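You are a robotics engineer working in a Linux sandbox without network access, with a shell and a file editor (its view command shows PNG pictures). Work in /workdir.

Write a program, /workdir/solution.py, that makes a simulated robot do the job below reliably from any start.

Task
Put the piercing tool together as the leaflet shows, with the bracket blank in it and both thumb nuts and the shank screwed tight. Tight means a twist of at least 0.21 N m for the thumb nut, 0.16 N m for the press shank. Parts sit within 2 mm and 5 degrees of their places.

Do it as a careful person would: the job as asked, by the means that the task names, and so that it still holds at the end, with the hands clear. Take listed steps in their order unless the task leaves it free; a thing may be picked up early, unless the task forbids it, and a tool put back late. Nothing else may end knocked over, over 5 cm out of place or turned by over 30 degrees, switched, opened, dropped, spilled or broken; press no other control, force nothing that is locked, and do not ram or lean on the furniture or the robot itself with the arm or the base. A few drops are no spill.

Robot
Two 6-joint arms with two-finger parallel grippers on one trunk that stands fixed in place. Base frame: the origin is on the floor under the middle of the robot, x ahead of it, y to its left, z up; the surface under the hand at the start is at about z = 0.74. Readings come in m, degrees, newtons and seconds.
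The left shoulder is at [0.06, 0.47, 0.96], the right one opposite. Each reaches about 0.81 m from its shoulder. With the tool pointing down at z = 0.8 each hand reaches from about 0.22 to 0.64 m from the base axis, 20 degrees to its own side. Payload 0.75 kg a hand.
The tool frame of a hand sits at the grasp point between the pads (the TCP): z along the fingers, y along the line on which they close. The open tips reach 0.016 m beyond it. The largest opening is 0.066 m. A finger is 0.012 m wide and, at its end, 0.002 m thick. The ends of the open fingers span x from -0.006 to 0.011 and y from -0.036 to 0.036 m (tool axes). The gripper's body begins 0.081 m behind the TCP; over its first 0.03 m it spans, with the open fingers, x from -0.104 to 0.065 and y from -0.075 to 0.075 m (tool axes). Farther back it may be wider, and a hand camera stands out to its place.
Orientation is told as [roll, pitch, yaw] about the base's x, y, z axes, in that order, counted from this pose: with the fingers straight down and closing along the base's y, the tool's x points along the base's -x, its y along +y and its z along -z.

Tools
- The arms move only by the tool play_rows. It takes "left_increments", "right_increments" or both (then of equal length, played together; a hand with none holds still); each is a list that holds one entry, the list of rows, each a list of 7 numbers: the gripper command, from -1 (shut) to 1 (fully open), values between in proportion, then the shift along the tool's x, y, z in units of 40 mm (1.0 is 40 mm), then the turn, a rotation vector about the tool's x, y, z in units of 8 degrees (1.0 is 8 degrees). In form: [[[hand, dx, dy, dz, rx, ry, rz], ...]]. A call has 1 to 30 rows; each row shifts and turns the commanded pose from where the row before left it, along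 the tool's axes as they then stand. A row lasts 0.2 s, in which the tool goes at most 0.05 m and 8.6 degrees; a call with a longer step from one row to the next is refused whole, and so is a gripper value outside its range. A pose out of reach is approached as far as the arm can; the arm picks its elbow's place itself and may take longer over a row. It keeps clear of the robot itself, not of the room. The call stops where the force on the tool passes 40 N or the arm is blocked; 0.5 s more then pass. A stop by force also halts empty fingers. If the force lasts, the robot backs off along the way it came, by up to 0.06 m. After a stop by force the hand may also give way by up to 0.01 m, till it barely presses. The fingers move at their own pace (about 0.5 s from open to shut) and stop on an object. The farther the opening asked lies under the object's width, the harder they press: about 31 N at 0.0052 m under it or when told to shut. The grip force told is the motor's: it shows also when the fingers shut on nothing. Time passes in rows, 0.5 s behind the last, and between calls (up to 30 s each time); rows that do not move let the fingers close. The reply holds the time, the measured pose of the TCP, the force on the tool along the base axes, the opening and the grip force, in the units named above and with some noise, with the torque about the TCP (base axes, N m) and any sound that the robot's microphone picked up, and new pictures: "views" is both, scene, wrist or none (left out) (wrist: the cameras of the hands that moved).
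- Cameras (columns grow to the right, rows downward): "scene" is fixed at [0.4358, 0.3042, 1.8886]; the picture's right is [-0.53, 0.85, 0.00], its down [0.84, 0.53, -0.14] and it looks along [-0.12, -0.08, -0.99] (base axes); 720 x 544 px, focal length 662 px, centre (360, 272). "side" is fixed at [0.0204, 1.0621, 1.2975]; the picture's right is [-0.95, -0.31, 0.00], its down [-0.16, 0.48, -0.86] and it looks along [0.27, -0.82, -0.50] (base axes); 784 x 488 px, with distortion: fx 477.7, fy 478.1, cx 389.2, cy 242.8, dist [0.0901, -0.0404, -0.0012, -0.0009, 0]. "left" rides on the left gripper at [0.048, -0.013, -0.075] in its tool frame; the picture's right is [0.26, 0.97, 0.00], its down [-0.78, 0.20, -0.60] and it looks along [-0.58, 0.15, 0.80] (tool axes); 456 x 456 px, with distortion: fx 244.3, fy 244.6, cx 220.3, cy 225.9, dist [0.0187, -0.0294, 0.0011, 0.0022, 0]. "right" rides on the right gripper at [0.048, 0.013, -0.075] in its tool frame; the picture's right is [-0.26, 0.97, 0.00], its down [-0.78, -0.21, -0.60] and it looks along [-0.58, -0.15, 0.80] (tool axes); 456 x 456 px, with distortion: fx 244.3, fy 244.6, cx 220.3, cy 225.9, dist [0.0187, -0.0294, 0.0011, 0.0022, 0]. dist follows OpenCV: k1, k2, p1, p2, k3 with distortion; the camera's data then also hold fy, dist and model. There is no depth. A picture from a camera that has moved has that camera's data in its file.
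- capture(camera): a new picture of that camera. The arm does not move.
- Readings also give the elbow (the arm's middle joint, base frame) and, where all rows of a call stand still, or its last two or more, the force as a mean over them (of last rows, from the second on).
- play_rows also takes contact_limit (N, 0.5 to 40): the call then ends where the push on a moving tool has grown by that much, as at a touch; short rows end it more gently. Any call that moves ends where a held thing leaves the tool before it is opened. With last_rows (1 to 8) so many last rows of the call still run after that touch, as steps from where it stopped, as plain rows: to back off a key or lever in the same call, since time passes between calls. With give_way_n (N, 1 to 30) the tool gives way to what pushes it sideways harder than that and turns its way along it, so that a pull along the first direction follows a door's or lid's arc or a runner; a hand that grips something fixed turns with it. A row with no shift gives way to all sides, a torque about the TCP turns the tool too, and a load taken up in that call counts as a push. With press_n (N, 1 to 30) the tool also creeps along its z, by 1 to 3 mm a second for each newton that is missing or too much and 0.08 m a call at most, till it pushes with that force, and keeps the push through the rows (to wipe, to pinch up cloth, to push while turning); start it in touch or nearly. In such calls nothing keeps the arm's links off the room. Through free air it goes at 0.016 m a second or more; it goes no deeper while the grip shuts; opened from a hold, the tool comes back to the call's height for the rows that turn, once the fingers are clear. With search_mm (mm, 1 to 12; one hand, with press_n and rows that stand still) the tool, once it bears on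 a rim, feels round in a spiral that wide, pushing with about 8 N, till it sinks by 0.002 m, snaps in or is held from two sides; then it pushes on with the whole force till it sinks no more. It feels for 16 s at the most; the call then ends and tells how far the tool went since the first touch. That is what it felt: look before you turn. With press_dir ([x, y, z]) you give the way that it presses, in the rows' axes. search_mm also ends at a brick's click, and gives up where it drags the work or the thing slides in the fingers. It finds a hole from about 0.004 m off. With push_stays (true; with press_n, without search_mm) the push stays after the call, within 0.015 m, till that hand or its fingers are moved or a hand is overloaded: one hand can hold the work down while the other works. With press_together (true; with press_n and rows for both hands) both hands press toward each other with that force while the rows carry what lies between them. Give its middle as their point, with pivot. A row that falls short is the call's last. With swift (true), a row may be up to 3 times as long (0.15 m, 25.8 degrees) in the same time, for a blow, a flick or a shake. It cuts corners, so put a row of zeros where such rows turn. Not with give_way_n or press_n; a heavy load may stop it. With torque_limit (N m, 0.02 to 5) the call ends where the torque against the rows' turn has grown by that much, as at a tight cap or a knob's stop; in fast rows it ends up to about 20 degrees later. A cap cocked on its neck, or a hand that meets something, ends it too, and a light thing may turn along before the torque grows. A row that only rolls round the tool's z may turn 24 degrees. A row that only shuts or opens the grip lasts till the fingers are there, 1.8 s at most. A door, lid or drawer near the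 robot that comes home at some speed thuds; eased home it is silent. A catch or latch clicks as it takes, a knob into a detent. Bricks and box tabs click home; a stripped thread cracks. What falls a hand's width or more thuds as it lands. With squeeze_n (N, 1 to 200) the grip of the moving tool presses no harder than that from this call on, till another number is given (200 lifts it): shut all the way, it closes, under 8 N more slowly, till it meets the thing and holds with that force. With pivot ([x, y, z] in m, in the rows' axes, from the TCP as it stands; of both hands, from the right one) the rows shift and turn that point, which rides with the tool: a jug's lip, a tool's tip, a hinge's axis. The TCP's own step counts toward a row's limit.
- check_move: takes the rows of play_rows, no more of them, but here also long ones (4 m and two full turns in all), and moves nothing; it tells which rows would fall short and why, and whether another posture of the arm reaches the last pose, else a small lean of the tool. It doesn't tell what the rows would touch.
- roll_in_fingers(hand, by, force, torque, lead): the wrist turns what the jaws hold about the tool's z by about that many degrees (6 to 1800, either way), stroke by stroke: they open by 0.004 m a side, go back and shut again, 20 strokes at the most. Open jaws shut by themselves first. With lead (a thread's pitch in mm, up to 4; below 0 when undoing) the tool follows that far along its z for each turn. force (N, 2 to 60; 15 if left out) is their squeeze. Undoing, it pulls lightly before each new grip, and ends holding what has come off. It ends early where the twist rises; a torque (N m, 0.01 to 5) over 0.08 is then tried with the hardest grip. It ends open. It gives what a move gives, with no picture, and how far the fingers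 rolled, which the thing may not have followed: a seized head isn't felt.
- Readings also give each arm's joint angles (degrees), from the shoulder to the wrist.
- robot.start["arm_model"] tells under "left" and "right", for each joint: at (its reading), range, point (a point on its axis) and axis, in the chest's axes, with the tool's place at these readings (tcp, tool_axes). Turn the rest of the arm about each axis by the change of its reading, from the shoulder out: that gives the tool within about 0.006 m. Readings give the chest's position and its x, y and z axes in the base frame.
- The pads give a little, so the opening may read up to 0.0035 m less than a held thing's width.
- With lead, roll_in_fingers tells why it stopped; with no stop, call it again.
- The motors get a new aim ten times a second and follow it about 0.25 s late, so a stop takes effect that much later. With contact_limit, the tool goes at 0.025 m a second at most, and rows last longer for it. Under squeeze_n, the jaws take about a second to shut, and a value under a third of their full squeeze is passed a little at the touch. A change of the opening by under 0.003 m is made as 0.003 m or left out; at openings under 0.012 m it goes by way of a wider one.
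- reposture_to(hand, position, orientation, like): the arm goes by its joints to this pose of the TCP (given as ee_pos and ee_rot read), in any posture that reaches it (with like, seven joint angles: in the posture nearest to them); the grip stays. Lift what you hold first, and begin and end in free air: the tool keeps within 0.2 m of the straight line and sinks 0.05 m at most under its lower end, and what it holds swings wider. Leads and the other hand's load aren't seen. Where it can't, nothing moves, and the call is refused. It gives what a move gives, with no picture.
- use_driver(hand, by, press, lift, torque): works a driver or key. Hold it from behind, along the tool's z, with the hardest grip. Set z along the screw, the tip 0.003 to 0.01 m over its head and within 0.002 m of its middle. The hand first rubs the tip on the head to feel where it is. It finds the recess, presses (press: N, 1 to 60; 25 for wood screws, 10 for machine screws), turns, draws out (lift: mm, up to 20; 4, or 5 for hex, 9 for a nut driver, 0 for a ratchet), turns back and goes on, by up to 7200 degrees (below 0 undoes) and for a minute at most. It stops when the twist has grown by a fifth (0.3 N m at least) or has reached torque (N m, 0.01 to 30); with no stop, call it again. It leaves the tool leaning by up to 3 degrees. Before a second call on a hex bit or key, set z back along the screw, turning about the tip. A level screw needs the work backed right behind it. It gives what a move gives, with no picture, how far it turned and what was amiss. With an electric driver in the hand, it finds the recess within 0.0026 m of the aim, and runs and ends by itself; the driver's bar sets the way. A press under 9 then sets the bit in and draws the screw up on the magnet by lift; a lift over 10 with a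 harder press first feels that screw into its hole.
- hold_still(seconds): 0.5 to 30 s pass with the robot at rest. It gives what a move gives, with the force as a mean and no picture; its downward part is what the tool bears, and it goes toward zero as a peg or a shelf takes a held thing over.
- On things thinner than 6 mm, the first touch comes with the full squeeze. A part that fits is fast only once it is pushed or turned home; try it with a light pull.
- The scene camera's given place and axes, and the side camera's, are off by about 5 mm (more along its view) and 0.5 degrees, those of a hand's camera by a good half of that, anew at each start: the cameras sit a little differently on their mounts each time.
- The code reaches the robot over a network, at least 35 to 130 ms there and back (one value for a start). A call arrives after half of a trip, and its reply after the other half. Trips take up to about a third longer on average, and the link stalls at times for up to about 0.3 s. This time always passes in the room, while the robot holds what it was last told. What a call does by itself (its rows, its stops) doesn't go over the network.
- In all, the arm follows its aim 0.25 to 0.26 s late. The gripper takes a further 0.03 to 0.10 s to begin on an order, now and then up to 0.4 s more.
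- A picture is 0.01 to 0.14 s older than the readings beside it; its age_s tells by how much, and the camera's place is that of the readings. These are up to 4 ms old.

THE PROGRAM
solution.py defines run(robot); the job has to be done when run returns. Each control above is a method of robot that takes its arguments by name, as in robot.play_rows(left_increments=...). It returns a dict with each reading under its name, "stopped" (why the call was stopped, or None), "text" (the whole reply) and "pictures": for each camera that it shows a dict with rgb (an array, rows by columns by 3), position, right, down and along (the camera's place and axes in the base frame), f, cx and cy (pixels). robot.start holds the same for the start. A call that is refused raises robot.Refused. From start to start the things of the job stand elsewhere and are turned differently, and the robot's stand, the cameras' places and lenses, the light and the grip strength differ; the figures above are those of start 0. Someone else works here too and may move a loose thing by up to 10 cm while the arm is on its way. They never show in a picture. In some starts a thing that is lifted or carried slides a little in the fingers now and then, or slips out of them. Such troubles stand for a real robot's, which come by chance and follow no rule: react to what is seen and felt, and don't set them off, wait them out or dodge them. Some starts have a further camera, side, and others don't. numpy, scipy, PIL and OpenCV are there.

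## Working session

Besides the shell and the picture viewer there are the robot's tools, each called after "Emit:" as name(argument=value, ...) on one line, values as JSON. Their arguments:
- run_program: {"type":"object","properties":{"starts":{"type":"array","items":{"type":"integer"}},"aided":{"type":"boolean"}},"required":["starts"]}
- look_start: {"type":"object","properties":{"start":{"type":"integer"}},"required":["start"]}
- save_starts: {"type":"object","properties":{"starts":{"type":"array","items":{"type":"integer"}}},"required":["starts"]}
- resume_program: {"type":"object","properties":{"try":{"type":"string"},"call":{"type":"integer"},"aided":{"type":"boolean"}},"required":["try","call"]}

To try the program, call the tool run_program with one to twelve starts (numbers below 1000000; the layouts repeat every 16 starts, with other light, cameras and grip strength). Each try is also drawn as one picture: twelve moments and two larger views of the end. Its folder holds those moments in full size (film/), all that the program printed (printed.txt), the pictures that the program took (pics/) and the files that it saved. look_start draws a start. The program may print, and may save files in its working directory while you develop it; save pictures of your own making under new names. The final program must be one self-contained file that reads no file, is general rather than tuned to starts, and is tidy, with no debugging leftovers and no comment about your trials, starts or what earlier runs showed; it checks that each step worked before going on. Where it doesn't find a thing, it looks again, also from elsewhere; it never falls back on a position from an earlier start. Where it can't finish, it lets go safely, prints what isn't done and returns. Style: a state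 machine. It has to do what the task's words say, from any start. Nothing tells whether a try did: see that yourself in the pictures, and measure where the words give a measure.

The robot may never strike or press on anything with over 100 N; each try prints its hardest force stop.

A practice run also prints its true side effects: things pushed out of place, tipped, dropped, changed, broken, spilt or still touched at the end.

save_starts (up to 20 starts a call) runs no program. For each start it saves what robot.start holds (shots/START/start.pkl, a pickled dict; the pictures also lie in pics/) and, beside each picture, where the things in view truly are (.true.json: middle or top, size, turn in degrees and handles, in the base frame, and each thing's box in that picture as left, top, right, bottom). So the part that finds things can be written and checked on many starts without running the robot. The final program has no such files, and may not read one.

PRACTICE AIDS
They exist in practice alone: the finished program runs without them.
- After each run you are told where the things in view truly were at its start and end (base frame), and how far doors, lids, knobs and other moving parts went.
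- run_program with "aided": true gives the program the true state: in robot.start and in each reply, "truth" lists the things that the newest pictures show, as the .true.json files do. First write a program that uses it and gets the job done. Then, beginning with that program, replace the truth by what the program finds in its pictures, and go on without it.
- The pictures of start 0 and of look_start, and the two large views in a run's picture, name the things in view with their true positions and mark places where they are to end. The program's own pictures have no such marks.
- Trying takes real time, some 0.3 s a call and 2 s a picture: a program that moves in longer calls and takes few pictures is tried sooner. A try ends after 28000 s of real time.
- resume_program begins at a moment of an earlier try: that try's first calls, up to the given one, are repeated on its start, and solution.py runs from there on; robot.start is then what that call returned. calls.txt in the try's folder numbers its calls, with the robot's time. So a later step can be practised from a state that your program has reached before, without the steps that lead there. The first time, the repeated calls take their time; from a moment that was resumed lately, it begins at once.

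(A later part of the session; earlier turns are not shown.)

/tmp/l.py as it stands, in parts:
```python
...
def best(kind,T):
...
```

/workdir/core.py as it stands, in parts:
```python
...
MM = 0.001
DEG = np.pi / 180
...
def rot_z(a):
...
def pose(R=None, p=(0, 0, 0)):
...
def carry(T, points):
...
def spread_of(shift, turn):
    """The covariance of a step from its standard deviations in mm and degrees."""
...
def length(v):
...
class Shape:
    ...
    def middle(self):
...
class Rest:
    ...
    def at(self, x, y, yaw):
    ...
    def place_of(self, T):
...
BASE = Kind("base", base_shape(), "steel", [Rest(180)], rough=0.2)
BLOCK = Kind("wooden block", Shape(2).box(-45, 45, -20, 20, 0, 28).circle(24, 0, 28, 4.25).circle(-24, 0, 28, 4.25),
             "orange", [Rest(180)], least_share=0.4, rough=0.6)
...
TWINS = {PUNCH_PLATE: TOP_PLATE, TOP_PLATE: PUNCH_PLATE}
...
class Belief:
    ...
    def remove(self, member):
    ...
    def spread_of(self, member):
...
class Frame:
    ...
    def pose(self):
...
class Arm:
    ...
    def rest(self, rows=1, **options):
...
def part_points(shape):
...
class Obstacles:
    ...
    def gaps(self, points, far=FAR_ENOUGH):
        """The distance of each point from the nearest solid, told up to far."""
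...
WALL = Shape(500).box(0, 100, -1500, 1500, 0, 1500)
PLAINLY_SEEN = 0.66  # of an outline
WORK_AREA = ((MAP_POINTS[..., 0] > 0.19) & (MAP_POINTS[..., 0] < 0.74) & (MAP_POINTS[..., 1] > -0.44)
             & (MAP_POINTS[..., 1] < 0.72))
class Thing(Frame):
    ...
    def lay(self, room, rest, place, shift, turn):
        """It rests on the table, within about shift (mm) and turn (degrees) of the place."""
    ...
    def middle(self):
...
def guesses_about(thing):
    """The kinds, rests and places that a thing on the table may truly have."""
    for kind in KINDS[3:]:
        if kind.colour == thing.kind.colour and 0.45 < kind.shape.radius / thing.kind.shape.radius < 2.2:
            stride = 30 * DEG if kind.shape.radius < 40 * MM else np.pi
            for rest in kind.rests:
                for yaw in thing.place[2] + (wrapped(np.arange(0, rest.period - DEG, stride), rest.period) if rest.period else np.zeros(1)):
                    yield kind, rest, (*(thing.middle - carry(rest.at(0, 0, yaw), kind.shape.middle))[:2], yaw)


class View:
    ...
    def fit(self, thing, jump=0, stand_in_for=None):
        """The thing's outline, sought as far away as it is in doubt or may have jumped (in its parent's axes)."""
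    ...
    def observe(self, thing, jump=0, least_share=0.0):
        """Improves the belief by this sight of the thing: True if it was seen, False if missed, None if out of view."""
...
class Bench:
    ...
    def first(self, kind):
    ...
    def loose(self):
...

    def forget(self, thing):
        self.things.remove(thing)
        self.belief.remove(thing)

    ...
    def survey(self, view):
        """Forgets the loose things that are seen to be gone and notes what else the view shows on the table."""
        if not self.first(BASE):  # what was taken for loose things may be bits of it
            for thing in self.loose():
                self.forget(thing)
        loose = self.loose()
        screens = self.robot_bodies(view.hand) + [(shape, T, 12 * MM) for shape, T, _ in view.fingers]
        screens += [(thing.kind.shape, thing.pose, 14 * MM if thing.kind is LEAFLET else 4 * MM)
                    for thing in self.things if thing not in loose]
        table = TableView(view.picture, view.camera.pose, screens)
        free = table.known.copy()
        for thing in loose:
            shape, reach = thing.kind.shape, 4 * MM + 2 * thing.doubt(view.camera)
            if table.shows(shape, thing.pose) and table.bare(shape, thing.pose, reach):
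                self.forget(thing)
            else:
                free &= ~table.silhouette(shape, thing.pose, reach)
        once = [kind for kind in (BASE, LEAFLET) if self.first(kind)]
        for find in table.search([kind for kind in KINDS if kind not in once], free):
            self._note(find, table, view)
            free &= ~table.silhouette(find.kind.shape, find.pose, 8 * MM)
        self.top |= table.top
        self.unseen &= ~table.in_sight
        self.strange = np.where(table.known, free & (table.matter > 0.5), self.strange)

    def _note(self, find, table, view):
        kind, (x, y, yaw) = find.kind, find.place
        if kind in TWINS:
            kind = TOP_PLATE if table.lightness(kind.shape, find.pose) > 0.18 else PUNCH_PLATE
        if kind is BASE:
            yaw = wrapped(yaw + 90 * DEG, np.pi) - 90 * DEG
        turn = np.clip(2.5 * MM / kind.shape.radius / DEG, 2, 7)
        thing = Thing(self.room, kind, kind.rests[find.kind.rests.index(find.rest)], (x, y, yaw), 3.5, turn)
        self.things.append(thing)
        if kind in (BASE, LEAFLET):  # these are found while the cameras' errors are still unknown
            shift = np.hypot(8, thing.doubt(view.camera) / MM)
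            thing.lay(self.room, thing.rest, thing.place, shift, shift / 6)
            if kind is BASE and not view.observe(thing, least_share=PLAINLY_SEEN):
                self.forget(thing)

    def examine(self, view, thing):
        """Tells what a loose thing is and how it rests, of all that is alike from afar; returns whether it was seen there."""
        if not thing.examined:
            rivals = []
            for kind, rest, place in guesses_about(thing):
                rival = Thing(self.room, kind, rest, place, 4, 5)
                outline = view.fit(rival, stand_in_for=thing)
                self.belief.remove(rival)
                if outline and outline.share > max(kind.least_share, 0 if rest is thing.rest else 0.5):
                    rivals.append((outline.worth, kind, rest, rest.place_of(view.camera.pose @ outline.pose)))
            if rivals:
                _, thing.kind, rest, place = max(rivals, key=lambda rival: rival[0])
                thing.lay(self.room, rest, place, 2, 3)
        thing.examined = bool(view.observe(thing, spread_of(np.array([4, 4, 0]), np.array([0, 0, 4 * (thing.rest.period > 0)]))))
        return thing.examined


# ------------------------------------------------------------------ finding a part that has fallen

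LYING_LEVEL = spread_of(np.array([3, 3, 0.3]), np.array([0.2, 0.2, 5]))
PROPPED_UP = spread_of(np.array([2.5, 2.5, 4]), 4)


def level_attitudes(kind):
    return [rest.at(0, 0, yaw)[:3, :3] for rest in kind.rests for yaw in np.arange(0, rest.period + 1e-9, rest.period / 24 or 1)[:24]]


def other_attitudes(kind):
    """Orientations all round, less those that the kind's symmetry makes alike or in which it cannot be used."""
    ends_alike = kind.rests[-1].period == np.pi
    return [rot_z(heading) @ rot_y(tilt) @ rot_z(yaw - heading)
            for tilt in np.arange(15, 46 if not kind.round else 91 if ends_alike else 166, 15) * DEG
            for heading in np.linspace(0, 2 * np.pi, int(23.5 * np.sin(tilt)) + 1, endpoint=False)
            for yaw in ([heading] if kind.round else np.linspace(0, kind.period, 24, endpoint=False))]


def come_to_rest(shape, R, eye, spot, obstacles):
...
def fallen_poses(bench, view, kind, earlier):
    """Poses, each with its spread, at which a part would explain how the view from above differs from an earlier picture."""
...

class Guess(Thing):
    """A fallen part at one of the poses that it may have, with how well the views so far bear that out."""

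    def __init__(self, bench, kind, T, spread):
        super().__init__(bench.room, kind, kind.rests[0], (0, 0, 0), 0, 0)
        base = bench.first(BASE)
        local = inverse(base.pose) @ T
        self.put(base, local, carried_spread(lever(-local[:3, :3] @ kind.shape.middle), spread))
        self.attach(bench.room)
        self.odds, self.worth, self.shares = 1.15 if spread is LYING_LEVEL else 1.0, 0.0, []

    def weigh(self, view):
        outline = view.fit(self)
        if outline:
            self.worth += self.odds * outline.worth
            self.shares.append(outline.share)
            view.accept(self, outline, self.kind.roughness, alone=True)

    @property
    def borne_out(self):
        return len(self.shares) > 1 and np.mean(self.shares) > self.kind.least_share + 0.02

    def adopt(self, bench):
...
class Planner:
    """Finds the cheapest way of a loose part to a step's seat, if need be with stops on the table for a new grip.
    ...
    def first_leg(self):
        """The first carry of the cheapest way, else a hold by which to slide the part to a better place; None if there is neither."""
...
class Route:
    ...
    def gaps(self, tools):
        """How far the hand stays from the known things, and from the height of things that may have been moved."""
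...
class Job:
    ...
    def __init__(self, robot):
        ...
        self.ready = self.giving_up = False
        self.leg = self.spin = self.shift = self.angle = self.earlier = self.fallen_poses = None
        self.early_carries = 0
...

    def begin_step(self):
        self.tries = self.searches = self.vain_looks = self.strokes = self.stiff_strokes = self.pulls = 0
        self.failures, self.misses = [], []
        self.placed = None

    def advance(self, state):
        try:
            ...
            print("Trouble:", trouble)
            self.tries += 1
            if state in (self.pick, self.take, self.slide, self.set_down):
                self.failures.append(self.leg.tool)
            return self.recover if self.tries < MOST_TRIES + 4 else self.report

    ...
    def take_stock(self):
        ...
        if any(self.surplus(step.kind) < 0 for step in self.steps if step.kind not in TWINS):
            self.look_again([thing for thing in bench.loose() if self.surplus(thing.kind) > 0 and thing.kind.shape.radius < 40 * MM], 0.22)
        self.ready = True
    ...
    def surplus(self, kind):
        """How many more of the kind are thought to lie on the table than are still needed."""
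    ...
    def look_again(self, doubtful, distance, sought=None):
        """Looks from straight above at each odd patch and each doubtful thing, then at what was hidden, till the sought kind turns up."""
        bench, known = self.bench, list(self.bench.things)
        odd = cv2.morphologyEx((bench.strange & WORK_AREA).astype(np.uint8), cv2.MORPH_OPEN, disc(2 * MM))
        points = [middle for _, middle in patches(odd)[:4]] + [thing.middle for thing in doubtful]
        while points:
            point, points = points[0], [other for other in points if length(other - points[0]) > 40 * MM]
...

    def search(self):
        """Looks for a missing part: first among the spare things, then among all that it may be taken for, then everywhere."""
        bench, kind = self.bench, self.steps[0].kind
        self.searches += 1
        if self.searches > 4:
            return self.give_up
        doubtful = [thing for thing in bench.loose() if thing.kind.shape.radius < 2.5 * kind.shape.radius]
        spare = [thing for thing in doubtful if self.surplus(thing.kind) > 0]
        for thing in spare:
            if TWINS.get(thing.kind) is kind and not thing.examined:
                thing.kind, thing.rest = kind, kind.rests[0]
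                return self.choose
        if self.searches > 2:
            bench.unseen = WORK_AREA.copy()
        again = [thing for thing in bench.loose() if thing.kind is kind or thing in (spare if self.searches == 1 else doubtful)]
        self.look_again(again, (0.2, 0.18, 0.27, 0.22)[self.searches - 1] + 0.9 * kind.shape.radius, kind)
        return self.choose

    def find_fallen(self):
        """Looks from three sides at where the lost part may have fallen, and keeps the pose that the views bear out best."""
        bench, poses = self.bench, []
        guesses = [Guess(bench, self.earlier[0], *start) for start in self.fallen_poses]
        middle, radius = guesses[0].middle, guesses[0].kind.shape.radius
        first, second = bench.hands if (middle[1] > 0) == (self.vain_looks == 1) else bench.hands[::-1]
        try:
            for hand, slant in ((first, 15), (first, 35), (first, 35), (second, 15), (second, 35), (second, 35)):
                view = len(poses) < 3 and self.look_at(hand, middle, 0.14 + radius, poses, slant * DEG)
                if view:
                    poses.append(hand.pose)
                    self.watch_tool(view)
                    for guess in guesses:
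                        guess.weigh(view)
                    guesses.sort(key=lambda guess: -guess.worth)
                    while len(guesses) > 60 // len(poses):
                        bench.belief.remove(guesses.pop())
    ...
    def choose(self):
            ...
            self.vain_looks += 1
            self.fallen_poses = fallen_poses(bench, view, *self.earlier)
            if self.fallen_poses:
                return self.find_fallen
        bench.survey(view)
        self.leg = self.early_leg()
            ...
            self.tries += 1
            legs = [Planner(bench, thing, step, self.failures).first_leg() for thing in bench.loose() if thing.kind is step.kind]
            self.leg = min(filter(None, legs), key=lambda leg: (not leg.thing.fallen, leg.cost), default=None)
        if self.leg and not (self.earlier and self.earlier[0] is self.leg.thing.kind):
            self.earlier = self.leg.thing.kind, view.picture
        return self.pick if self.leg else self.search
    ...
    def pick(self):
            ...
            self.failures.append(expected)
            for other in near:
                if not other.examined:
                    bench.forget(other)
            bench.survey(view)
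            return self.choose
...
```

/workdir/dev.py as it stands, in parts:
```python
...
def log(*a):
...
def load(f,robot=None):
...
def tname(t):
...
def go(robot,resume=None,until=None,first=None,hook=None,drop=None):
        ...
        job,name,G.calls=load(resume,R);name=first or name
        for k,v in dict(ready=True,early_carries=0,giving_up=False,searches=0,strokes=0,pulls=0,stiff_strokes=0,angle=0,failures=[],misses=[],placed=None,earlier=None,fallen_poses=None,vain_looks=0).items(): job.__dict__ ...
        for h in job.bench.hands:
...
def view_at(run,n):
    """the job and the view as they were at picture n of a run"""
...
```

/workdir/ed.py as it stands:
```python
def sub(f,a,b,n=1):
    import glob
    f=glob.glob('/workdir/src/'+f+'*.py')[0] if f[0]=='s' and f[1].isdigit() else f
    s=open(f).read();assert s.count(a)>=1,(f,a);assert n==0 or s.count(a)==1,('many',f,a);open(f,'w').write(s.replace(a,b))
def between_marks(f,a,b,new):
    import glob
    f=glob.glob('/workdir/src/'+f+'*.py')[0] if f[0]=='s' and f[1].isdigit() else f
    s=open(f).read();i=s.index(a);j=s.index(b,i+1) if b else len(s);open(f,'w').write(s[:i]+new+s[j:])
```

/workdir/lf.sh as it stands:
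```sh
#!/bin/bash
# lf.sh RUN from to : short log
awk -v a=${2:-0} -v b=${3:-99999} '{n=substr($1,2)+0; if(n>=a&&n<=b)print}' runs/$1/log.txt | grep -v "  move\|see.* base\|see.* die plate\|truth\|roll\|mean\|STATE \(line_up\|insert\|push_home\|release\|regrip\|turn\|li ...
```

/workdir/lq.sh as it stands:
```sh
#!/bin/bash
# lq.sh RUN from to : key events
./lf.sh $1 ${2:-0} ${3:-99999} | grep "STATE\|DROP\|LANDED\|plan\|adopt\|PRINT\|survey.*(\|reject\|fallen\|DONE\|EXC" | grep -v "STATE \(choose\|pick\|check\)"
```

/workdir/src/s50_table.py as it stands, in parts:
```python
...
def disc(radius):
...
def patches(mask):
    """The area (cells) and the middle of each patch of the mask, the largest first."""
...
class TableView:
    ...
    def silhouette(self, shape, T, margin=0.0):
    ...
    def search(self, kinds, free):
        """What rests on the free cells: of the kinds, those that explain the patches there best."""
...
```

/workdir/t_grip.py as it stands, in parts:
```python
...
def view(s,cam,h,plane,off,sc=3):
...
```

View /workdir/v/a.png

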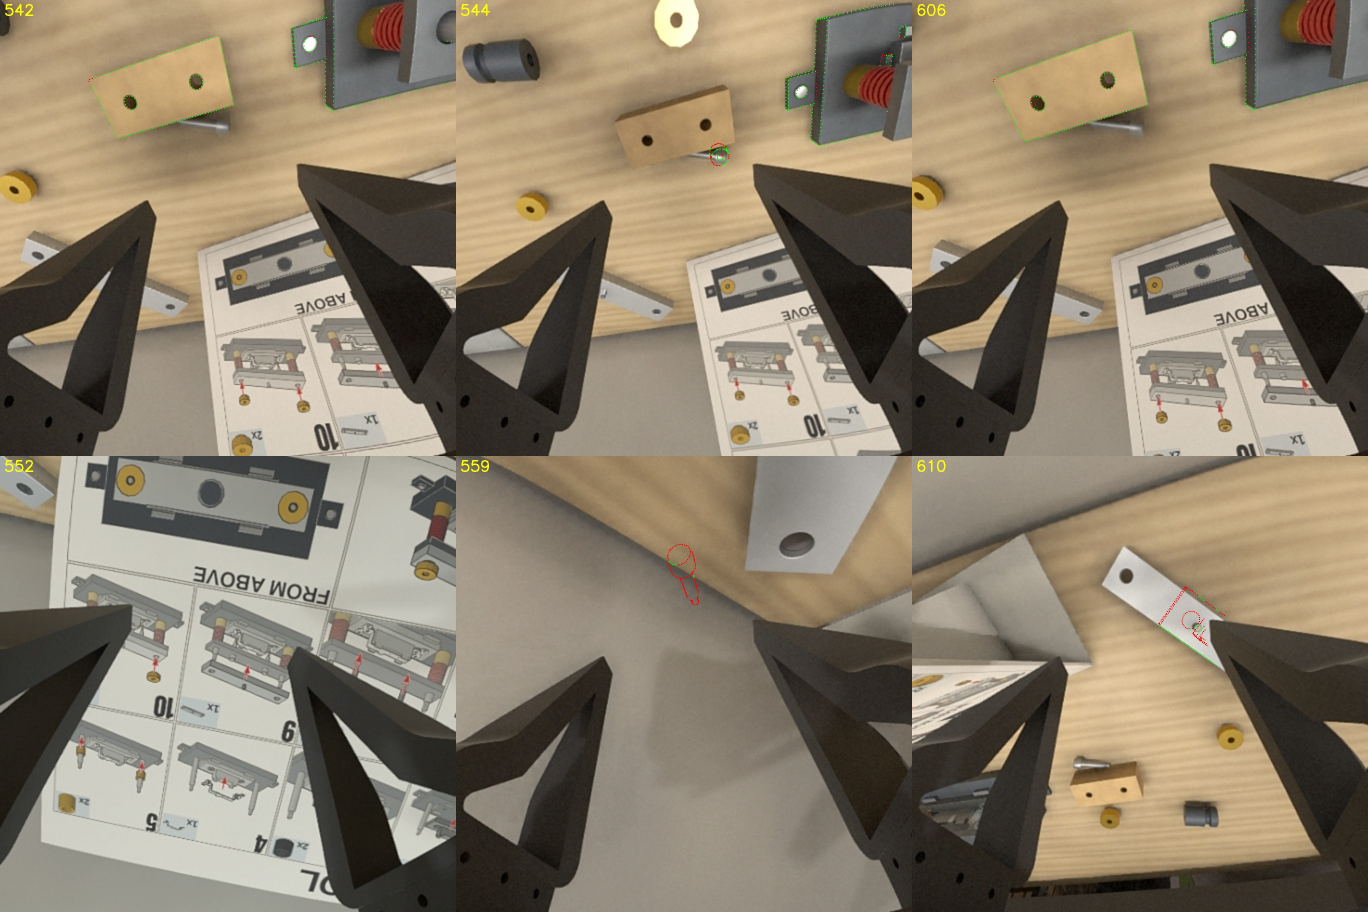

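```bash
cd /workdir; ls shots/12 shots/12/pics; python -c "
import json,glob
d=json.load(open(glob.glob('shots/12/pics/*scene.true.json')[0]));T=d['things'] if isinstance(d,dict) else d;print(T[0])"
cat > t_x.py <<'EOF'
import dev,sys,re,json
from dev import *
dev.log=lambda *a:None
def truth(layout):
    out=[]
    for f in glob.glob(f'shots/{layout}/pics/*.true.json'):
        d=json.load(open(f));out+=d['things'] if isinstance(d,dict) else d
    return out
rows=[]
for d in sorted(glob.glob('runs/05[12]_*')+glob.glob('runs/044_*')+glob.glob('runs/038_*')):
    run=os.path.basename(d);T=truth(int(run.split('start')[1])%16)
    for n,added in re.findall(r'survey(\d+) [\d.]+s \+ (\w.*?) -(?: |$)',open(d+'/log.txt').read(),re.M):
        n=int(n)
        try: job,view=view_at(run,n)
        except Exception as e: continue
        b=job.bench
        if view.hand is None or not b.first(BASE): continue
        view.observe(b.first(BASE))
        for t in b.loose():
            if any(length(t.middle[:2]-np.array([float(x),float(y)])*MM)<.015 for x,y in re.findall(r'\((-?\d+),(-?\d+)',added)): b.forget(t)
        old=list(b.things);b.survey(view)
        for t in [t for t in b.things if t not in old and t.kind.shape.radius<.04]:
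            name=tname(t);near=[x['name'] for x in T if length(np.array(x['centre'])[:2]-t.middle[:2])<.02]
            o=view.fit(t,spread_of(np.array([4,4,0]),np.array([0,0,4*(t.rest.period>0)])))
            print(run[:3],run[9:],n,name,'TRUE' if t.kind.name in near else near[:1],o and f'{o.share:.2f}',f'd{length(t.middle-view.camera.pose[:3,3]):.2f}','ok' if o and o.share>t.kind.least_share else 'REJ')
EOF
python t_x.py > e.txt; grep -c "TRUE.*ok" e.txt; grep "TRUE.*REJ" e.txt; echo; grep -v TRUE e.txt | grep -c REJ;  grep -v TRUE e.txt | grep ok
```

```text
shots/12:
pics
start.pkl

shots/12/pics:
000_left.json
000_left.png
000_left.true.json
000_right.json
000_right.png
000_right.true.json
000_scene.json
000_scene.png
000_scene.true.json
000_side.json
000_side.png
000_side.true.json
{'name': 'die plate', 'centre': [0.249, 0.217, 0.759], 'size': [0.128, 0.044, 0.038], 'yaw': -47.0, 'tilt': 0, 'foot_top_z': [0.74, 0.777], 'box': [360, 279, 427, 320]}
133
038 65 355 die spring/(209,110,148) TRUE 0.44 d0.18 REJ
038 67 264 shank(607,-141) TRUE 0.40 d0.14 REJ

31
038 64 167 die bush(512,300) [] 0.83 d0.19 ok
038 64 167 punch/(586,535,-104) [] 0.39 d0.40 ok
038 65 347 punch/(346,406,-85) [] 0.38 d0.42 ok
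038 65 378 spacer(220,102) ['die spring'] 0.90 d0.28 ok
038 65 434 punch/(336,452,93) [] 0.44 d0.44 ok
038 65 434 spacer(319,164) [] 0.96 d0.28 ok
038 65 589 punch/(392,-180,148) ['press shank'] 0.39 d0.29 ok
038 65 612 punch/(428,730,-85) [] 0.44 d0.54 ok
038 65 670 punch/(525,190,-92) [] 0.50 d0.41 ok
038 65 672 punch/(336,477,93) [] 0.43 d0.45 ok
038 65 677 punch/(463,660,89) [] 0.36 d0.45 ok
038 67 251 die bush(607,-158) ['press shank'] 0.54 d0.33 ok
038 69 267 die bush(460,295) [] 0.52 d0.25 ok
038 69 287 punch/(469,294,-175) [] 0.37 d0.25 ok
038 69 309 punch/(507,291,-39) [] 0.62 d0.45 ok
038 69 359 punch/(450,297,43) ['die bush'] 0.56 d0.33 ok
038 69 364 punch/(302,-89,62) [] 0.59 d0.28 ok
038 69 371 punch/(745,-141,-36) [] 0.60 d0.44 ok
038 69 384 punch/(523,522,130) [] 0.39 d0.32 ok
038 73 403 spacer(340,212) [] 0.87 d0.21 ok
038 73 579 punch/(304,132,111) [] 0.78 d0.32 ok
044 83 455 spacer(340,128) [] 0.87 d0.21 ok
044 83 468 spacer(340,127) [] 0.84 d0.18 ok
044 83 481 spacer(341,126) [] 0.88 d0.30 ok
044 83 494 spacer(340,126) [] 0.85 d0.26 ok
044 84 376 spacer(297,544) ['die spring'] 0.94 d0.20 ok
044 84 376 die spring(268,576) [] 0.89 d0.20 ok
044 85 365 die spring/(593,-41,93) [] 0.80 d0.15 ok
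044 85 389 die spring/(590,-24,93) [] 0.74 d0.16 ok
044 85 414 die spring/(585,-22,93) [] 0.79 d0.16 ok
044 85 442 die spring/(585,-16,89) [] 0.70 d0.15 ok
044 85 467 die spring/(584,-11,96) [] 0.80 d0.15 ok
044 85 499 die spring/(593,-36,93) [] 0.74 d0.15 ok
044 85 524 die spring/(593,-33,93) [] 0.77 d0.16 ok
044 85 562 die spring/(597,-26,96) [] 0.77 d0.14 ok
044 85 584 die spring/(596,-45,93) [] 0.71 d0.13 ok
044 85 609 die spring/(593,-43,93) [] 0.76 d0.14 ok
044 85 635 die spring/(594,-29,93) [] 0.73 d0.14 ok
044 85 658 die spring/(596,-25,96) [] 0.72 d0.14 ok
051 108 564 die bush(420,-41) ['piercing punch'] 0.55 d0.33 ok
051 108 575 punch/(430,-409,83) [] 0.46 d0.53 ok
051 108 581 die bush(420,-42) ['piercing punch'] 0.52 d0.29 ok
051 96 28 punch/(264,609,-101) [] 0.47 d0.36 ok
051 98 732 die bush(592,-177) [] 0.94 d0.16 ok
052 108 552 punch/(685,-183,-138) [] 0.38 d0.35 ok
052 108 610 punch/(614,-153,34) [] 0.39 d0.26 ok
052 108 633 punch/(613,-152,37) [] 0.40 d0.30 ok
```

```bash
cd /workdir; grep "punch.*TRUE" e.txt | awk '{printf "%s/%s ", $6,$7}'; echo; grep "TRUE" e.txt | grep -v punch | awk '{print $(NF-2)}' | sort | head -12 | tr '\n' ' '; cat src/s35_fit.py
```

```text
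0.60/d0.18 0.54/d0.19 0.48/d0.28 0.60/d0.29 0.50/d0.24 0.46/d0.23 0.56/d0.20 0.50/d0.20 0.52/d0.29 0.53/d0.29 0.51/d0.24 0.47/d0.24 0.83/d0.22 0.55/d0.22 0.84/d0.44 0.61/d0.21 0.84/d0.19 0.82/d0.41 0.74/d0.38 0.75/d0.16 0.47/d0.23 0.60/d0.23 0.70/d0.47 0.78/d0.42 0.56/d0.30 0.57/d0.22 0.70/d0.38 0.70/d0.19 0.53/d0.23 0.66/d0.21 
0.40 0.44 0.70 0.72 0.73 0.74 0.75 0.79 0.80 0.80 0.81 0.83 # ------------------------------------------------------------------ fitting a shape's edges to a picture

class Outline:
    """The edges that a shape at the pose T (camera's frame) should show, with their motion in the picture."""

    def __init__(self, picture, shape, T, hidden):
        self.picture, self.shape = picture, shape
        eye = inverse(T)[:3, 3]
        points, tangents = shape.edges(eye)
        seen = carry(T, points)
        keep = np.nonzero((seen[:, 2] > 15 * MM) & picture.covers(picture.project(seen), 4))[0]
        keep = keep[~shape.hides(points[keep], eye)]
        keep = keep[~hidden(seen[keep])]
        self.points, self.tangents = points[keep], tangents[keep]
        self.move_to(T)
        self.in_view = self.spans.sum() >= 20

    def move_to(self, T):
        self.pose = T
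        seen = carry(T, self.points)
        self.pixels = self.picture.project(seen)
        slopes = np.stack([self.picture.project(seen + 1e-5 * axis) - self.pixels for axis in np.eye(3)], 2) / 1e-5
        run = np.einsum("nij,nj->ni", slopes, self.tangents @ T[:3, :3].T) * self.shape.spacing * MM
        self.spans = np.linalg.norm(run, axis=1) + 1e-9
        self.normals = run[:, ::-1] * [-1, 1] / self.spans[:, None]
        self.motion = np.concatenate([slopes, np.cross((seen - T[:3, 3])[:, None], slopes)], 2)
        self.across = np.einsum("ni,nij->nj", self.normals, self.motion)

    def likely_steps(self, root, count):
        """The best distinct steps of a grid over the spread root @ root.T, and whether that grid was coarse."""
        picks = np.searchsorted(np.cumsum(self.spans), (np.arange(110) + 0.5) / 110 * self.spans.sum())
        _, sizes, ways = np.linalg.svd(self.across[picks] @ root / np.sqrt(len(picks)), full_matrices=False)
        stride = 0.9
        while np.prod(2 * np.floor(3.2 * sizes / stride) + 1) > 40000:
            stride *= 1.1
        reach = np.floor(3.2 * sizes / stride)
        grid = np.stack(np.meshgrid(*[np.arange(-n, n + 1) for n in reach]), -1).reshape(-1, 6)
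        steps = grid * stride / np.maximum(sizes, 1e-9)
        inside = (steps ** 2).sum(1) < 3.6 ** 2
        grid, steps = grid[inside], steps[inside] @ ways
        shifts = (steps.astype(np.float32) @ (self.motion[picks] @ root).reshape(-1, 6).T.astype(np.float32))
        spots = (shifts + (self.pixels[picks].ravel() + 0.5).astype(np.float32)).astype(np.int32)
        turn = np.round(np.arctan2(self.normals[picks, 1], self.normals[picks, 0]) / (np.pi / 8)).astype(int) % 8
        merit = self.picture.ridges(self.shape.shading)[
            turn, spots[:, 1::2].clip(0, self.picture.height - 1), spots[:, ::2].clip(0, self.picture.width - 1)].mean(1)
        merit -= 0.005 * (steps ** 2).sum(1)
        best = []
        while len(best) < count and merit.max() > max(0.05, 0.75 * (best[0][0] if best else 0)):
            k = merit.argmax()
            best.append((merit[k], steps[k]))
            merit[((grid - grid[k]) ** 2).sum(1) * stride ** 2 < 4] = -1
        return [step for _, step in best] or [np.zeros(6)], stride > 1.3

    def settle(self, expected, root, reaches):
        """Moves the pose onto the picture's edges; sets share, the part of the outline that was found."""
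        for reach in reaches:
            offsets, sure = self.picture.nearest_edges(self.pixels, self.normals, reach, self.shape.shading)
            weights = sure * np.minimum(self.spans / 4, 1) / 0.35 ** 2 / (1 + (offsets / (0.4 * reach)) ** 2) ** 2
            self.information = self.across.T @ (self.across * weights[:, None])
            self.pull = self.across.T @ (weights * offsets) + self.information @ between(expected, self.pose)
            self.deviation = np.linalg.solve(np.eye(6) + root.T @ self.information @ root, root.T @ self.pull)
            self.found = sure * np.exp(-0.5 * (offsets / 0.8) ** 2)
            self.move_to(nudged(expected, root @ self.deviation))
        self.share = float(self.found @ self.spans / self.spans.sum())
        self.merit = self.share - 0.004 * self.deviation @ self.deviation
        return self

    @property
    def explained(self):
        """About how many pixels of the picture's edges it accounts for; edges that fall together count once."""
        mask, half = np.zeros((self.picture.height, self.picture.width), np.uint8), self.normals[:, ::-1] * [0.5, -0.5] * self.spans[:, None]
        strokes = np.stack([self.pixels - half, self.pixels + half], 1)[self.found > 0.4]
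        cv2.polylines(mask, np.round(16 * strokes).astype(np.int32), False, 1, 3, cv2.LINE_8, 4)
        return mask.sum() / 5

    @property
    def worth(self):
        """How well it does against outlines of other shapes: the edges that it accounts for, less some for those it misses."""
        return self.explained - self.spans.sum() * (0.35 * (1 - self.share) + 0.004 * self.deviation @ self.deviation)


def fit_outline(picture, shape, expected, spread, hidden):
    """The outline that fits best near the expected pose, or None where too little of it is in view."""
    values, vectors = np.linalg.eigh(spread)
    root = vectors * np.sqrt(np.maximum(values, 0))

    def settled(T, reaches):
        outline = Outline(picture, shape, T, hidden)
        return outline.settle(expected, root, reaches) if outline.in_view else None

    centre, best = Outline(picture, shape, expected, hidden), None
    for scale in (1.0, 0.3):
        if not centre.in_view:
            break
        steps, coarse = centre.likely_steps(scale * root, 4)
        rivals = [settled(nudged(centre.pose, scale * root @ step), (3, 2, 2, 1.5)) for step in steps] + [best]
        centre = best = max(filter(None, rivals), key=lambda outline: outline.merit, default=None)
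        if best is None or not coarse:
            break
    return best and settled(best.pose, (2, 1.5, 1.5))
```

```bash
cd /workdir; awk '{n=substr($1,2)+0; if(n>=238&&n<=254)print}' runs/051_start108/log.txt | grep -v "see.* base\|see.* die plate" | cut -c1-170; cat src/s45_arm.py
```

```text
[238 414s]    move l 10.0 off [-0.3 -0.4 -1.5 -0.   0.1 -0.8] F [-0.3 -0.5  1.7] b [-0.   0.   0.2  0.   0.1 -0.1] 
[239 415s]    move l 8.5 off [ 0.1 -0.6 -1.4 -0.1  0.1 -0.8] F [ 0.3 -0.8  1.2] b [ 0.   0.1  0.1 -0.   0.1 -0.1] 
[240 416s]    move l 8.7 off [-0.1 -0.5 -1.6  0.   0.  -0.8] F [ 0.2 -0.1  0.4] b [-0.   0.1  0.1  0.   0.1 -0.1] 
[241 417s]    move l 8.4 off [-0.2 -0.5 -1.4  0.2  0.3 -0.8] F [ 0.4 -0.2  1.3] b [ 0.   0.2 -0.1 -0.   0.2 -0. ] 
[242 418s]    move l 8.6 off [-0.  -0.6 -1.6  0.2  0.3 -0.8] F [ 0.  -0.8  1. ] b [ 0.   0.2 -0.1 -0.   0.2 -0. ] 
[243 420s]    move l 8.5 off [-0.  -0.5 -0.7  0.1  0.2 -0.7] F [ 0.8 -1.   0.9] b [ 0.   0.1 -0.1 -0.   0.2 -0.1] 
[244 421s]    move l 9.4 off [-0.2 -0.2 -1.   0.3  0.2 -0.6] F [ 0.7 -0.7  1.7] b [-0.   0.2 -0.1  0.   0.3 -0.1] 
[245 422s]    move l 9.0 off [ 0.4 -0.2 -1.4  0.1  0.  -0.7] F [ 0.8 -1.2  1.1] b [ 0.   0.1  0.   0.   0.1 -0.1] 
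[246 423s]    move l 7.6 off [-0.7 -0.2 -1.7  0.   0.2 -0.6] F [-1.3  1.8  1.4] b [-0.   0.1  0.1 -0.   0.1 -0.1] 
[247 424s]    move l 3.5 off [-0.  -0.8  3.1 -0.2  0.  -0.6] F [-2.6  3.7  9.4] b [ 0.  -0.3  0.1 -0.   0.2 -0.1] 
[248 426s]    move l 5.1 off [ 0.1 -0.8  4.9 -0.2 -0.  -0.6] F [-5.2  7.7 11.3] b [ 0.  -0.4  0.1 -0.   0.3 -0.1] 
[248 426s] STATE release brass spacer on the right cpu 26
[249 426s]    reply play_rows ['stopped in row 1 (left hand): the force on the tool passed its limit at 40 N (the readings are from after the stop); the commanded pose is
[249 426s]    grip l 27.0 -> 27.4 0.0 
[251 431s]    move l 106.1 off [ 0.1 -2.   8.9 -0.8 -0.3 -0.6] F [-0.4  1.3 -1.7] b [-0.  -0.6 -0.1 -0.1  0.3 -0.1] 
[251 431s] STATE check brass spacer on the right cpu 26
[252 438s]    move l 61.1 off [-0.8  1.2  2.3  0.5  0.1 -0.5] F [ 0.6 -0.7  1. ] b [-0.  -0.9 -0.1 -0.2  0.4  0.3] 
[253 438s]    see253 brass spacer True 0.91 n223 d1.4 [ 1.7 -0.5 -0.6 -0.1 -0.8  0.1]
[253 438s] DONE brass spacer on the right tries 1 misses 0 strokes 0 [ 1.  -0.5 -0. ] tilt 0.0
[253 438s] STATE choose brass spacer on the left cpu 27
# ------------------------------------------------------------------ driving an arm

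ROW_SHIFT, ROW_TURN, ROWS_PER_CALL = 40 * MM, 8 * DEG, 30
SAG = np.array([0, 0.16, 0.14, 0.5, 0.5, 0]) * DEG  # for each N m of load
PLAY, PLAY_UNDER_LOAD = np.array([[0.27, 0.22, 0.2, 0, 0, 0], [0, 0.07, 0.09, 0, 0, 0]]) * DEG
LEARNING = np.array([0.7, 0.7, 0.7, 0.35, 0.35, 0.35])
MOST_BIAS = np.array([1, 1.2, 1.6, 2, 2, 2]) * DEG  # beyond that, something is in the way
UNMOVED = np.array([0.04, 0.04, 0.05, 0, 0, 0]) * DEG


class Arm:
    """Moves one arm, in the terms of its own readings, and makes up for the sag and the play of its joints.

    A joint follows its aim only once that leads it by the joint's play. What the joints are off beyond that is
    learnt as bias. The commanded pose is kept count of, since rows only tell how it is to change.
    """

    def __init__(self, robot, side):
        self.robot, self.side = robot, side
        self.grip, self.payload = 1.0, 0.0
        self.bias, self.heading = np.zeros(6), np.zeros(6)
        self.note(robot.start)
        self.aim, self.aim_known = self.joints, False

    def note(self, reply):
        side = self.side
        mirror = -1 if side == "left" else 1
        q = np.radians(reply[side + "_joint angles"])[[0, 1, 3, 4, 5, 6]] * [mirror, 1, 1, mirror, 1, mirror]
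        told = pose(Rotation.from_euler("xyz", reply[side + "_ee_rot"], degrees=True).as_matrix() @ TOOL_DOWN,
                    reply[side + "_ee_pos"])
        weights = np.array([8, 8, 8, 1, 1, 1])
        J = jacobian(side, q) * weights[:, None]
        self.joints = q + np.linalg.solve(J.T @ J + np.eye(6), J.T @ (weights * between(tool_at(side, q), told)))
        self.opening = reply[side + "_opening"]
        self.force = np.array(reply[side + "_contact_force"], float)
        self.reply = reply

    def _aim_for(self, q, heading):
        load = gravity_load(self.side, q) - 1.3 * self.payload * jacobian(self.side, q)[2]
        return q - SAG * load - self.bias + heading * (PLAY + PLAY_UNDER_LOAD * np.abs(load))

    def softness(self):
        """How far the tool stays over its aim for each newton that holds it up."""
        return 1.3 * SAG @ jacobian(self.side, self.joints)[2] ** 2

    def guess_aim(self):
        """For after a call that has moved the commanded pose by itself."""
        self.aim, self.aim_known = self._aim_for(self.joints, 0), False

    def reset_aim(self):
        """Commands the present aim outright; for free air."""
        T = tool_at(self.side, self.aim)
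        self.note(self.robot.reposture_to(
            hand=self.side, position=T[:3, 3].tolist(), like=self.reply[self.side + "_joint angles"],
            orientation=Rotation.from_matrix(T[:3, :3] @ TOOL_DOWN).as_euler("xyz", degrees=True).tolist()))
        self.bias, self.aim_known = np.zeros(6), True

    def _timed(self, path, pace):
        """One point of path for each row: at most pace apart, and closer at both ends."""
        path = np.vstack([self.joints, path])
        poses = [tool_at(self.side, q) for q in path]
        steps = np.array([between(A, B) for A, B in zip(poses, poses[1:])])
        spans = np.max([np.linalg.norm(steps[:, :3], axis=1), np.linalg.norm(steps[:, 3:], axis=1) * pace / (7.5 * DEG),
                        np.abs(np.diff(path, axis=0)).max(1) * pace / (9 * DEG)], 0)
        along = np.concatenate([[0], np.cumsum(spans + 1e-9)])
        for count in range(1, 400):
            sizes = np.minimum(np.minimum(np.arange(count) + 1, count - np.arange(count)) * 12 * MM, pace)
            if sizes.sum() >= along[-1]:
                break
        marks = np.cumsum(sizes) * along[-1] / sizes.sum()
        return np.stack([np.interp(marks, along, joint) for joint in path.T], 1)

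    def _rows_along(self, path):
        """For each row: the row, the aim that it leads to and the joints that are then due."""
        rows, last, due, self.heading = [], self.aim, self.joints, np.zeros(6)
        for q in path:
            moves = np.abs(q - due) >= UNMOVED
            self.heading = np.where(moves, np.sign(q - due), self.heading)
            due = np.where(moves, q, due)
            aim = self._aim_for(due, self.heading)
            step = between(tool_at(self.side, last), tool_at(self.side, aim))
            count = int(max(length(step[:3]) / (1.2 * ROW_SHIFT), length(step[3:]) / (1.05 * ROW_TURN))) + 1
            aims = np.linspace(last, aim, count + 1)
            for start, end in zip(aims, aims[1:]):
                A = tool_at(self.side, start)
                step = between(A, tool_at(self.side, end))
                row = np.concatenate([[self.grip], step[:3] @ A[:3, :3] / ROW_SHIFT, step[3:] @ A[:3, :3] / ROW_TURN])
                rows.append((row.tolist(), end, due))
            last = aim
        return rows

    def play(self, rows, **options):
        self.note(self.robot.play_rows(**{self.side + "_increments": [rows]}, **options))
        return self.reply["stopped"]

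    def follow(self, path, pace=36 * MM, **options):
        """Passes along the joints of path; returns why it was stopped, or None."""
        plan = self._rows_along(self._timed(path, pace))
        for first in range(0, len(plan), ROWS_PER_CALL):
            rows, aims, dues = zip(*plan[first:first + ROWS_PER_CALL])
            stopped = self.play(list(rows), **options)
            if stopped or "out of reach" in self.reply["text"] or np.abs(self.joints - dues[-1]).max() > 8 * DEG:
                self.guess_aim()
                return stopped or "the " + self.side + " arm fell short"
            self.aim = aims[-1]
        self.bias = np.clip(self.bias + LEARNING * (self.joints - dues[-1]), -MOST_BIAS, MOST_BIAS)
        return None

    def relax(self):
        """Aims at where the arm is, so that no joint presses on."""
        self.follow([self.joints])

    def roll(self, angle):
        """Turns the last joint alone; returns why it was stopped, or None."""
        count = int(abs(angle) / (21 * DEG)) + 1
        stopped = self.play([[self.grip, 0.0, 0.0, 0.0, 0.0, 0.0, angle / count / ROW_TURN]] * count)
        self.aim = self.aim + [0, 0, 0, 0, 0, angle]
        if stopped:
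            self.guess_aim()
        return stopped

    @property
    def twist(self):
        """The torque (N m) with which the wrist turns clockwise, as seen along the fingers."""
        return -tool_at(self.side, self.joints)[:3, 2] @ self.reply[self.side + "_ft_torque"]

    def grips(self, width):
        return -4.5 * MM < self.opening - width < 2.5 * MM

    def set_opening(self, opening, **options):
        self.grip = float(np.clip(2 * opening / WIDEST - 1, -1, 1))
        self.rest(**options)

    def rest(self, rows=1, **options):
        return self.play([[self.grip] + [0.0] * 6] * rows, **options)

    def capture(self):
        """A picture from the hand's camera, taken once the arm has come to rest."""
        for _ in range(4):
            before = tool_at(self.side, self.joints)
            self.rest(views="wrist")
            if length(between(before, tool_at(self.side, self.joints))[:3]) < 1.5 * MM:
                break
        return Picture(self.reply["pictures"][self.side])
```

```bash
cd /workdir; python - <<'EOF'
from ed import *
sub('s60','PLAINLY_SEEN = 0.66  # of an outline','PLAINLY_SEEN, FAIRLY_SEEN = 0.66, 0.44  # of an outline\nSMALL = 40 * MM  # the radius of a part')
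sub('s60','stride = 30 * DEG if kind.shape.radius < 40 * MM else np.pi','stride = 30 * DEG if kind.shape.radius < SMALL else np.pi')
sub('s60','''            self._note(find, table, view)
            free &= ~table.silhouette(find.kind.shape, find.pose, 8 * MM)
''','''            thing = self._note(find, table, view)
            if self._confirmed(view, thing):
                free &= ~table.silhouette(find.kind.shape, find.pose, 8 * MM)
            else:
                self.forget(thing)
''')
sub('s60','''            if kind is BASE and not view.observe(thing, least_share=PLAINLY_SEEN):
                self.forget(thing)
''','''        return thing

    def _confirmed(self, view, thing):
        """Whether the edges in the picture bear out a new find, as far as the view can tell."""
        if thing.kind is BASE:
            return view.observe(thing, least_share=PLAINLY_SEEN)
        return not view.hand or thing.kind.shape.radius > SMALL or self._identify(view, thing, FAIRLY_SEEN)

    def _identify(self, view, thing, least_share):
        """Tells what a loose thing is and how it rests, of all that is alike from afar; returns whether any of that fits."""
        rivals = []
        for kind, rest, place in guesses_about(thing):
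            rival = Thing(self.room, kind, rest, place, 4, 5)
            outline = view.fit(rival, stand_in_for=thing)
            self.belief.remove(rival)
            if outline and outline.share > max(kind.least_share, least_share if rest is thing.rest else 0.5):
                rivals.append((outline.worth, kind, rest, rest.place_of(view.camera.pose @ outline.pose)))
        if rivals:
            _, thing.kind, rest, place = max(rivals, key=lambda rival: rival[0])
            thing.lay(self.room, rest, place, 2, 3)
        return bool(rivals)
''')
between_marks('s60','    def examine(self, view, thing):','        thing.examined = bool(','''    def examine(self, view, thing):
        """Takes a close look at a loose thing; returns whether it was seen there."""
        if not thing.examined:
            self._identify(view, thing, 0)
''')
sub('s62','np.mean(self.shares) > self.kind.least_share + 0.02','np.mean(self.shares) > max(self.kind.least_share, FAIRLY_SEEN) + 0.02')
sub('s62','''class Guess(Thing):
    """A fallen part at one''','''def hidden_poses(bench, kind, spot):
    """Poses on the table, each with its spread, at which some of a round part would show at the spot."""
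    obstacles, points, poses = bench.obstacles(), part_points(kind.shape), []
    for rest in kind.rests:
        reach = np.ptp(carry(rest.pose, points)[:, 0]) / 2 - 4 * MM
        for yaw in np.arange(0, rest.period + 1e-9, 15 * DEG)[:24]:
            for along in np.linspace(-reach, reach, int(reach / (4 * MM)) + 1):
                T = rest.at(*(spot + rot_z(yaw) @ [along, 0, 0])[:2], yaw)
                if obstacles.gaps(carry(T, points)).min() > -9 * MM:
                    poses.append((T, LYING_LEVEL))
    return poses


class Guess(Thing):
    """A fallen or hidden part at one''')
sub('s62','finding a part that has fallen','finding a part that has fallen or is half hidden')
sub('s80','''            for other in near:
                if not other.examined:
                    bench.forget(other)
''','''            for other in near:
                if other is thing or not other.examined and view.observe(other) is False:
                    bench.forget(other)
''')
sub('s80','''        odd = cv2.morphologyEx((bench.strange & WORK_AREA).astype(np.uint8), cv2.MORPH_OPEN, disc(2 * MM))
        points = [middle for _, middle in patches(odd)[:4]] + [thing.middle for thing in doubtful]
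''','''        points = bench.odd_spots() + [thing.middle for thing in doubtful]
''')
sub('s60','''    def forget(self, thing):''','''    def odd_spots(self):
        """Where the largest patches are that nothing known explains."""
        odd = cv2.morphologyEx((self.strange & WORK_AREA).astype(np.uint8), cv2.MORPH_OPEN, disc(2 * MM))
        return [middle for _, middle in patches(odd)[:4]]

    def forget(self, thing):''')
between_marks('s80','    def search(self):','        try:\n            for hand, slant','''    def search(self):
        """Looks for a missing part: at odd patches, among the spare things, among all that it may be taken for, then everywhere."""
        bench, kind = self.bench, self.steps[0].kind
        doubtful = [thing for thing in bench.loose() if thing.kind.shape.radius < 2.5 * kind.shape.radius]
        spare = [thing for thing in doubtful if self.surplus(thing.kind) > 0 and thing.kind is not BLOCK]
        for thing in spare:
            if TWINS.get(thing.kind) is kind and not thing.examined:
                thing.kind, thing.rest = kind, kind.rests[0]
                return self.choose
        alike = [thing for thing in spare if thing.kind.colour == kind.colour and not thing.examined]
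        for spot in bench.odd_spots() + [thing.middle for thing in alike] if kind.round and len(self.spots) < 4 else []:
            if all(length(spot - other) > 20 * MM for other in self.spots):
                self.spots.append(spot)
                for thing in alike:
                    if length(thing.middle - spot) < 30 * MM:
                        bench.forget(thing)
                self.suspected = kind, hidden_poses(bench, kind, spot)
                return self.look_closely if self.suspected[1] else self.search
        self.searches += 1
        if self.searches > 4:
            return self.give_up
        if self.searches > 2:
            bench.unseen, self.spots = WORK_AREA.copy(), []
        again = [thing for thing in bench.loose() if thing.kind is kind or thing in (spare if self.searches == 1 else doubtful)]
        self.look_again(again, (0.2, 0.18, 0.27, 0.22)[self.searches - 1] + 0.9 * kind.shape.radius, kind)
        return self.choose

    def look_closely(self):
        """Looks from three sides at where a lost part is suspected, and keeps the pose that the views bear out best."""
        bench, (kind, starts), poses = self.bench, self.suspected, []
        guesses = [Guess(bench, kind, *start) for start in starts]
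        middle, radius = np.mean([guess.middle for guess in guesses], 0), kind.shape.radius
        first, second = bench.hands if (middle[1] > 0) == (self.vain_looks != 2 or bool(self.spots)) else bench.hands[::-1]
''')
sub('s80','''            self.fallen_poses = fallen_poses(bench, view, *self.earlier)
            if self.fallen_poses:
                return self.find_fallen
''','''            self.suspected = self.earlier[0], fallen_poses(bench, view, *self.earlier)
            if self.suspected[1]:
                return self.look_closely
''')
sub('s80','self.earlier = self.fallen_poses = None','self.earlier = self.suspected = None')
sub('s80','self.failures, self.misses = [], []','self.failures, self.misses, self.spots = [], [], []')
sub('s80','''            self.tries += 1
            legs = [Planner(bench, thing, step, self.failures).first_leg() for thing in bench.loose() if thing.kind is step.kind]
            self.leg = min(filter(None, legs), key=lambda leg: (not leg.thing.fallen, leg.cost), default=None)
''','''            legs = [Planner(bench, thing, step, self.failures).first_leg() for thing in bench.loose() if thing.kind is step.kind]
            self.leg = min(filter(None, legs), key=lambda leg: (not leg.thing.fallen, leg.cost), default=None)
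            self.tries += bool(legs)
''')
sub('s80','thing.kind.shape.radius < 40 * MM], 0.22)','thing.kind.shape.radius < SMALL], 0.22)')
sub('dev.py',"earlier=None,fallen_poses=None","earlier=None,suspected=None,spots=[]")
EOF
grep -n "40 \* MM" src/s50_table.py; python rs.py 051_start108 533
```

```text
168:                        find.kind.shape.radius > 40 * MM or self.shows(find.kind.shape, find.pose, 0.55 if find.likeness > 0.9 else 0.85))
533 c533_choose.pk
```

Emit:
resume_program(try="051_start108", call=533)

```text
start 108: the program ran to its end; ended at 1100 s after 94 calls; force stops 0; side effects: none; picture: runs/053_start108/film.png
truly, at the start (base frame, m): die plate middle [0.249, 0.217, 0.759], turned -47.0 degrees; bracket blank middle [0.247, 0.405, 0.75], turned 86.0 degrees; punch plate middle [0.546, 0.506, 0.745], turned 91.0 degrees; top plate middle [0.566, -0.219, 0.753], turned 40.0 degrees; die bush middle [0.311, 0.389, 0.747], turned -44.0 degrees; brass spacer middle [0.444, 0.56, 0.75], turned 101.0 degrees; die spring middle [0.459, 0.427, 0.759], turned 16.0 degrees; piercing punch middle [0.276, -0.125, 0.745], turned -115.0 degrees; die bush middle [0.214, 0.601, 0.747], turned 149.0 degrees; brass spacer middle [0.394, 0.406, 0.75], turned -11.0 degrees; die spring middle [0.362, 0.333, 0.759], turned 165.0 degrees; piercing punch middle [0.416, -0.055, 0.745], turned 159.0 degrees; thumb nut middle [0.425, -0.237, 0.747], turned 107.0 degrees; thumb nut middle [0.317, -0.052, 0.747], turned 27.0 degrees; press shank middle [0.306, -0.183, 0.753], turned 77.0 degrees; leaflet middle [0.586, 0.119, 0.883], turned -80.0 degrees
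truly, at the end (base frame, m): die plate middle [0.386, 0.155, 0.777], turned 90.0 degrees; bracket blank middle [0.385, 0.155, 0.782], turned -90.0 degrees; punch plate middle [0.385, 0.155, 0.821], turned -90.0 degrees; top plate middle [0.566, -0.219, 0.753], turned 40.0 degrees; die bush middle [0.386, 0.113, 0.765], turned -110.0 degrees; brass spacer middle [0.385, 0.07, 0.768], turned -78.0 degrees; die spring middle [0.385, 0.071, 0.797], turned 68.0 degrees; piercing punch middle [0.385, 0.113, 0.812], turned 147.0 degrees; die bush middle [0.386, 0.196, 0.765], turned 61.0 degrees; brass spacer middle [0.385, 0.238, 0.768], turned 9.0 degrees; die spring middle [0.385, 0.238, 0.797], turned 24.0 degrees; piercing punch middle [0.386, 0.196, 0.812], turned 96.0 degrees; thumb nut middle [0.425, -0.237, 0.747], turned 107.0 degrees; thumb nut middle [0.317, -0.052, 0.747], turned 27.0 degrees; press shank middle [0.306, -0.183, 0.753], turned 77.0 degrees; leaflet middle [0.586, 0.119, 0.883], turned -80.0 degrees
end choose top plate calls 627 t 1100 cpu 25
```

```bash
cd /workdir; ./lq.sh 053_start108 | head -50
```

```text
[539] STATE search piercing punch on the left
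[539] STATE look_closely piercing punch on the left
[546] adopt [209.4 30.8 5.2]t84 odds 1.15 [51.5 54.7 64.6]
[550] plan punch~84 z5(417,-55,70) None
[550] plan punch~84 z5(417,-55,70) left OTHER lean -64 cost 103.7 stop None
[555] STATE slide piercing punch on the left
[571] survey571 1.3s + punch/(429,-68,65) - 
[575] fallen575 piercing punch 112 0.5s [221. 36.5 17.9]t60 [220.9 36.2 18.9]t45 [223.7 40.4 7.3]t90
[575] STATE look_closely piercing punch on the left
[583] reject t84 [427.9 -68.3 745.2] [48.4 55.6 33.6]
[587] fallen587 piercing punch 112 0.5s [221. 36.5 17.9]t60 [223.7 40.3 7.3]t90 [220.9 36.1 18.9]t45
[587] STATE look_closely piercing punch on the left
[595] reject t84 [427. -67.7 745.2] [39.4 55.4 43. ]
[599] survey599 0.2s + punch/(428,-70,65) - 
[599] plan punch/(428,-70,65) left SKEW lean -50 cost 16.9 stop None
[627] DONE piercing punch on the left tries 2 misses 0 strokes 0 [0.2 0.2 0. ] tilt 0.1
```

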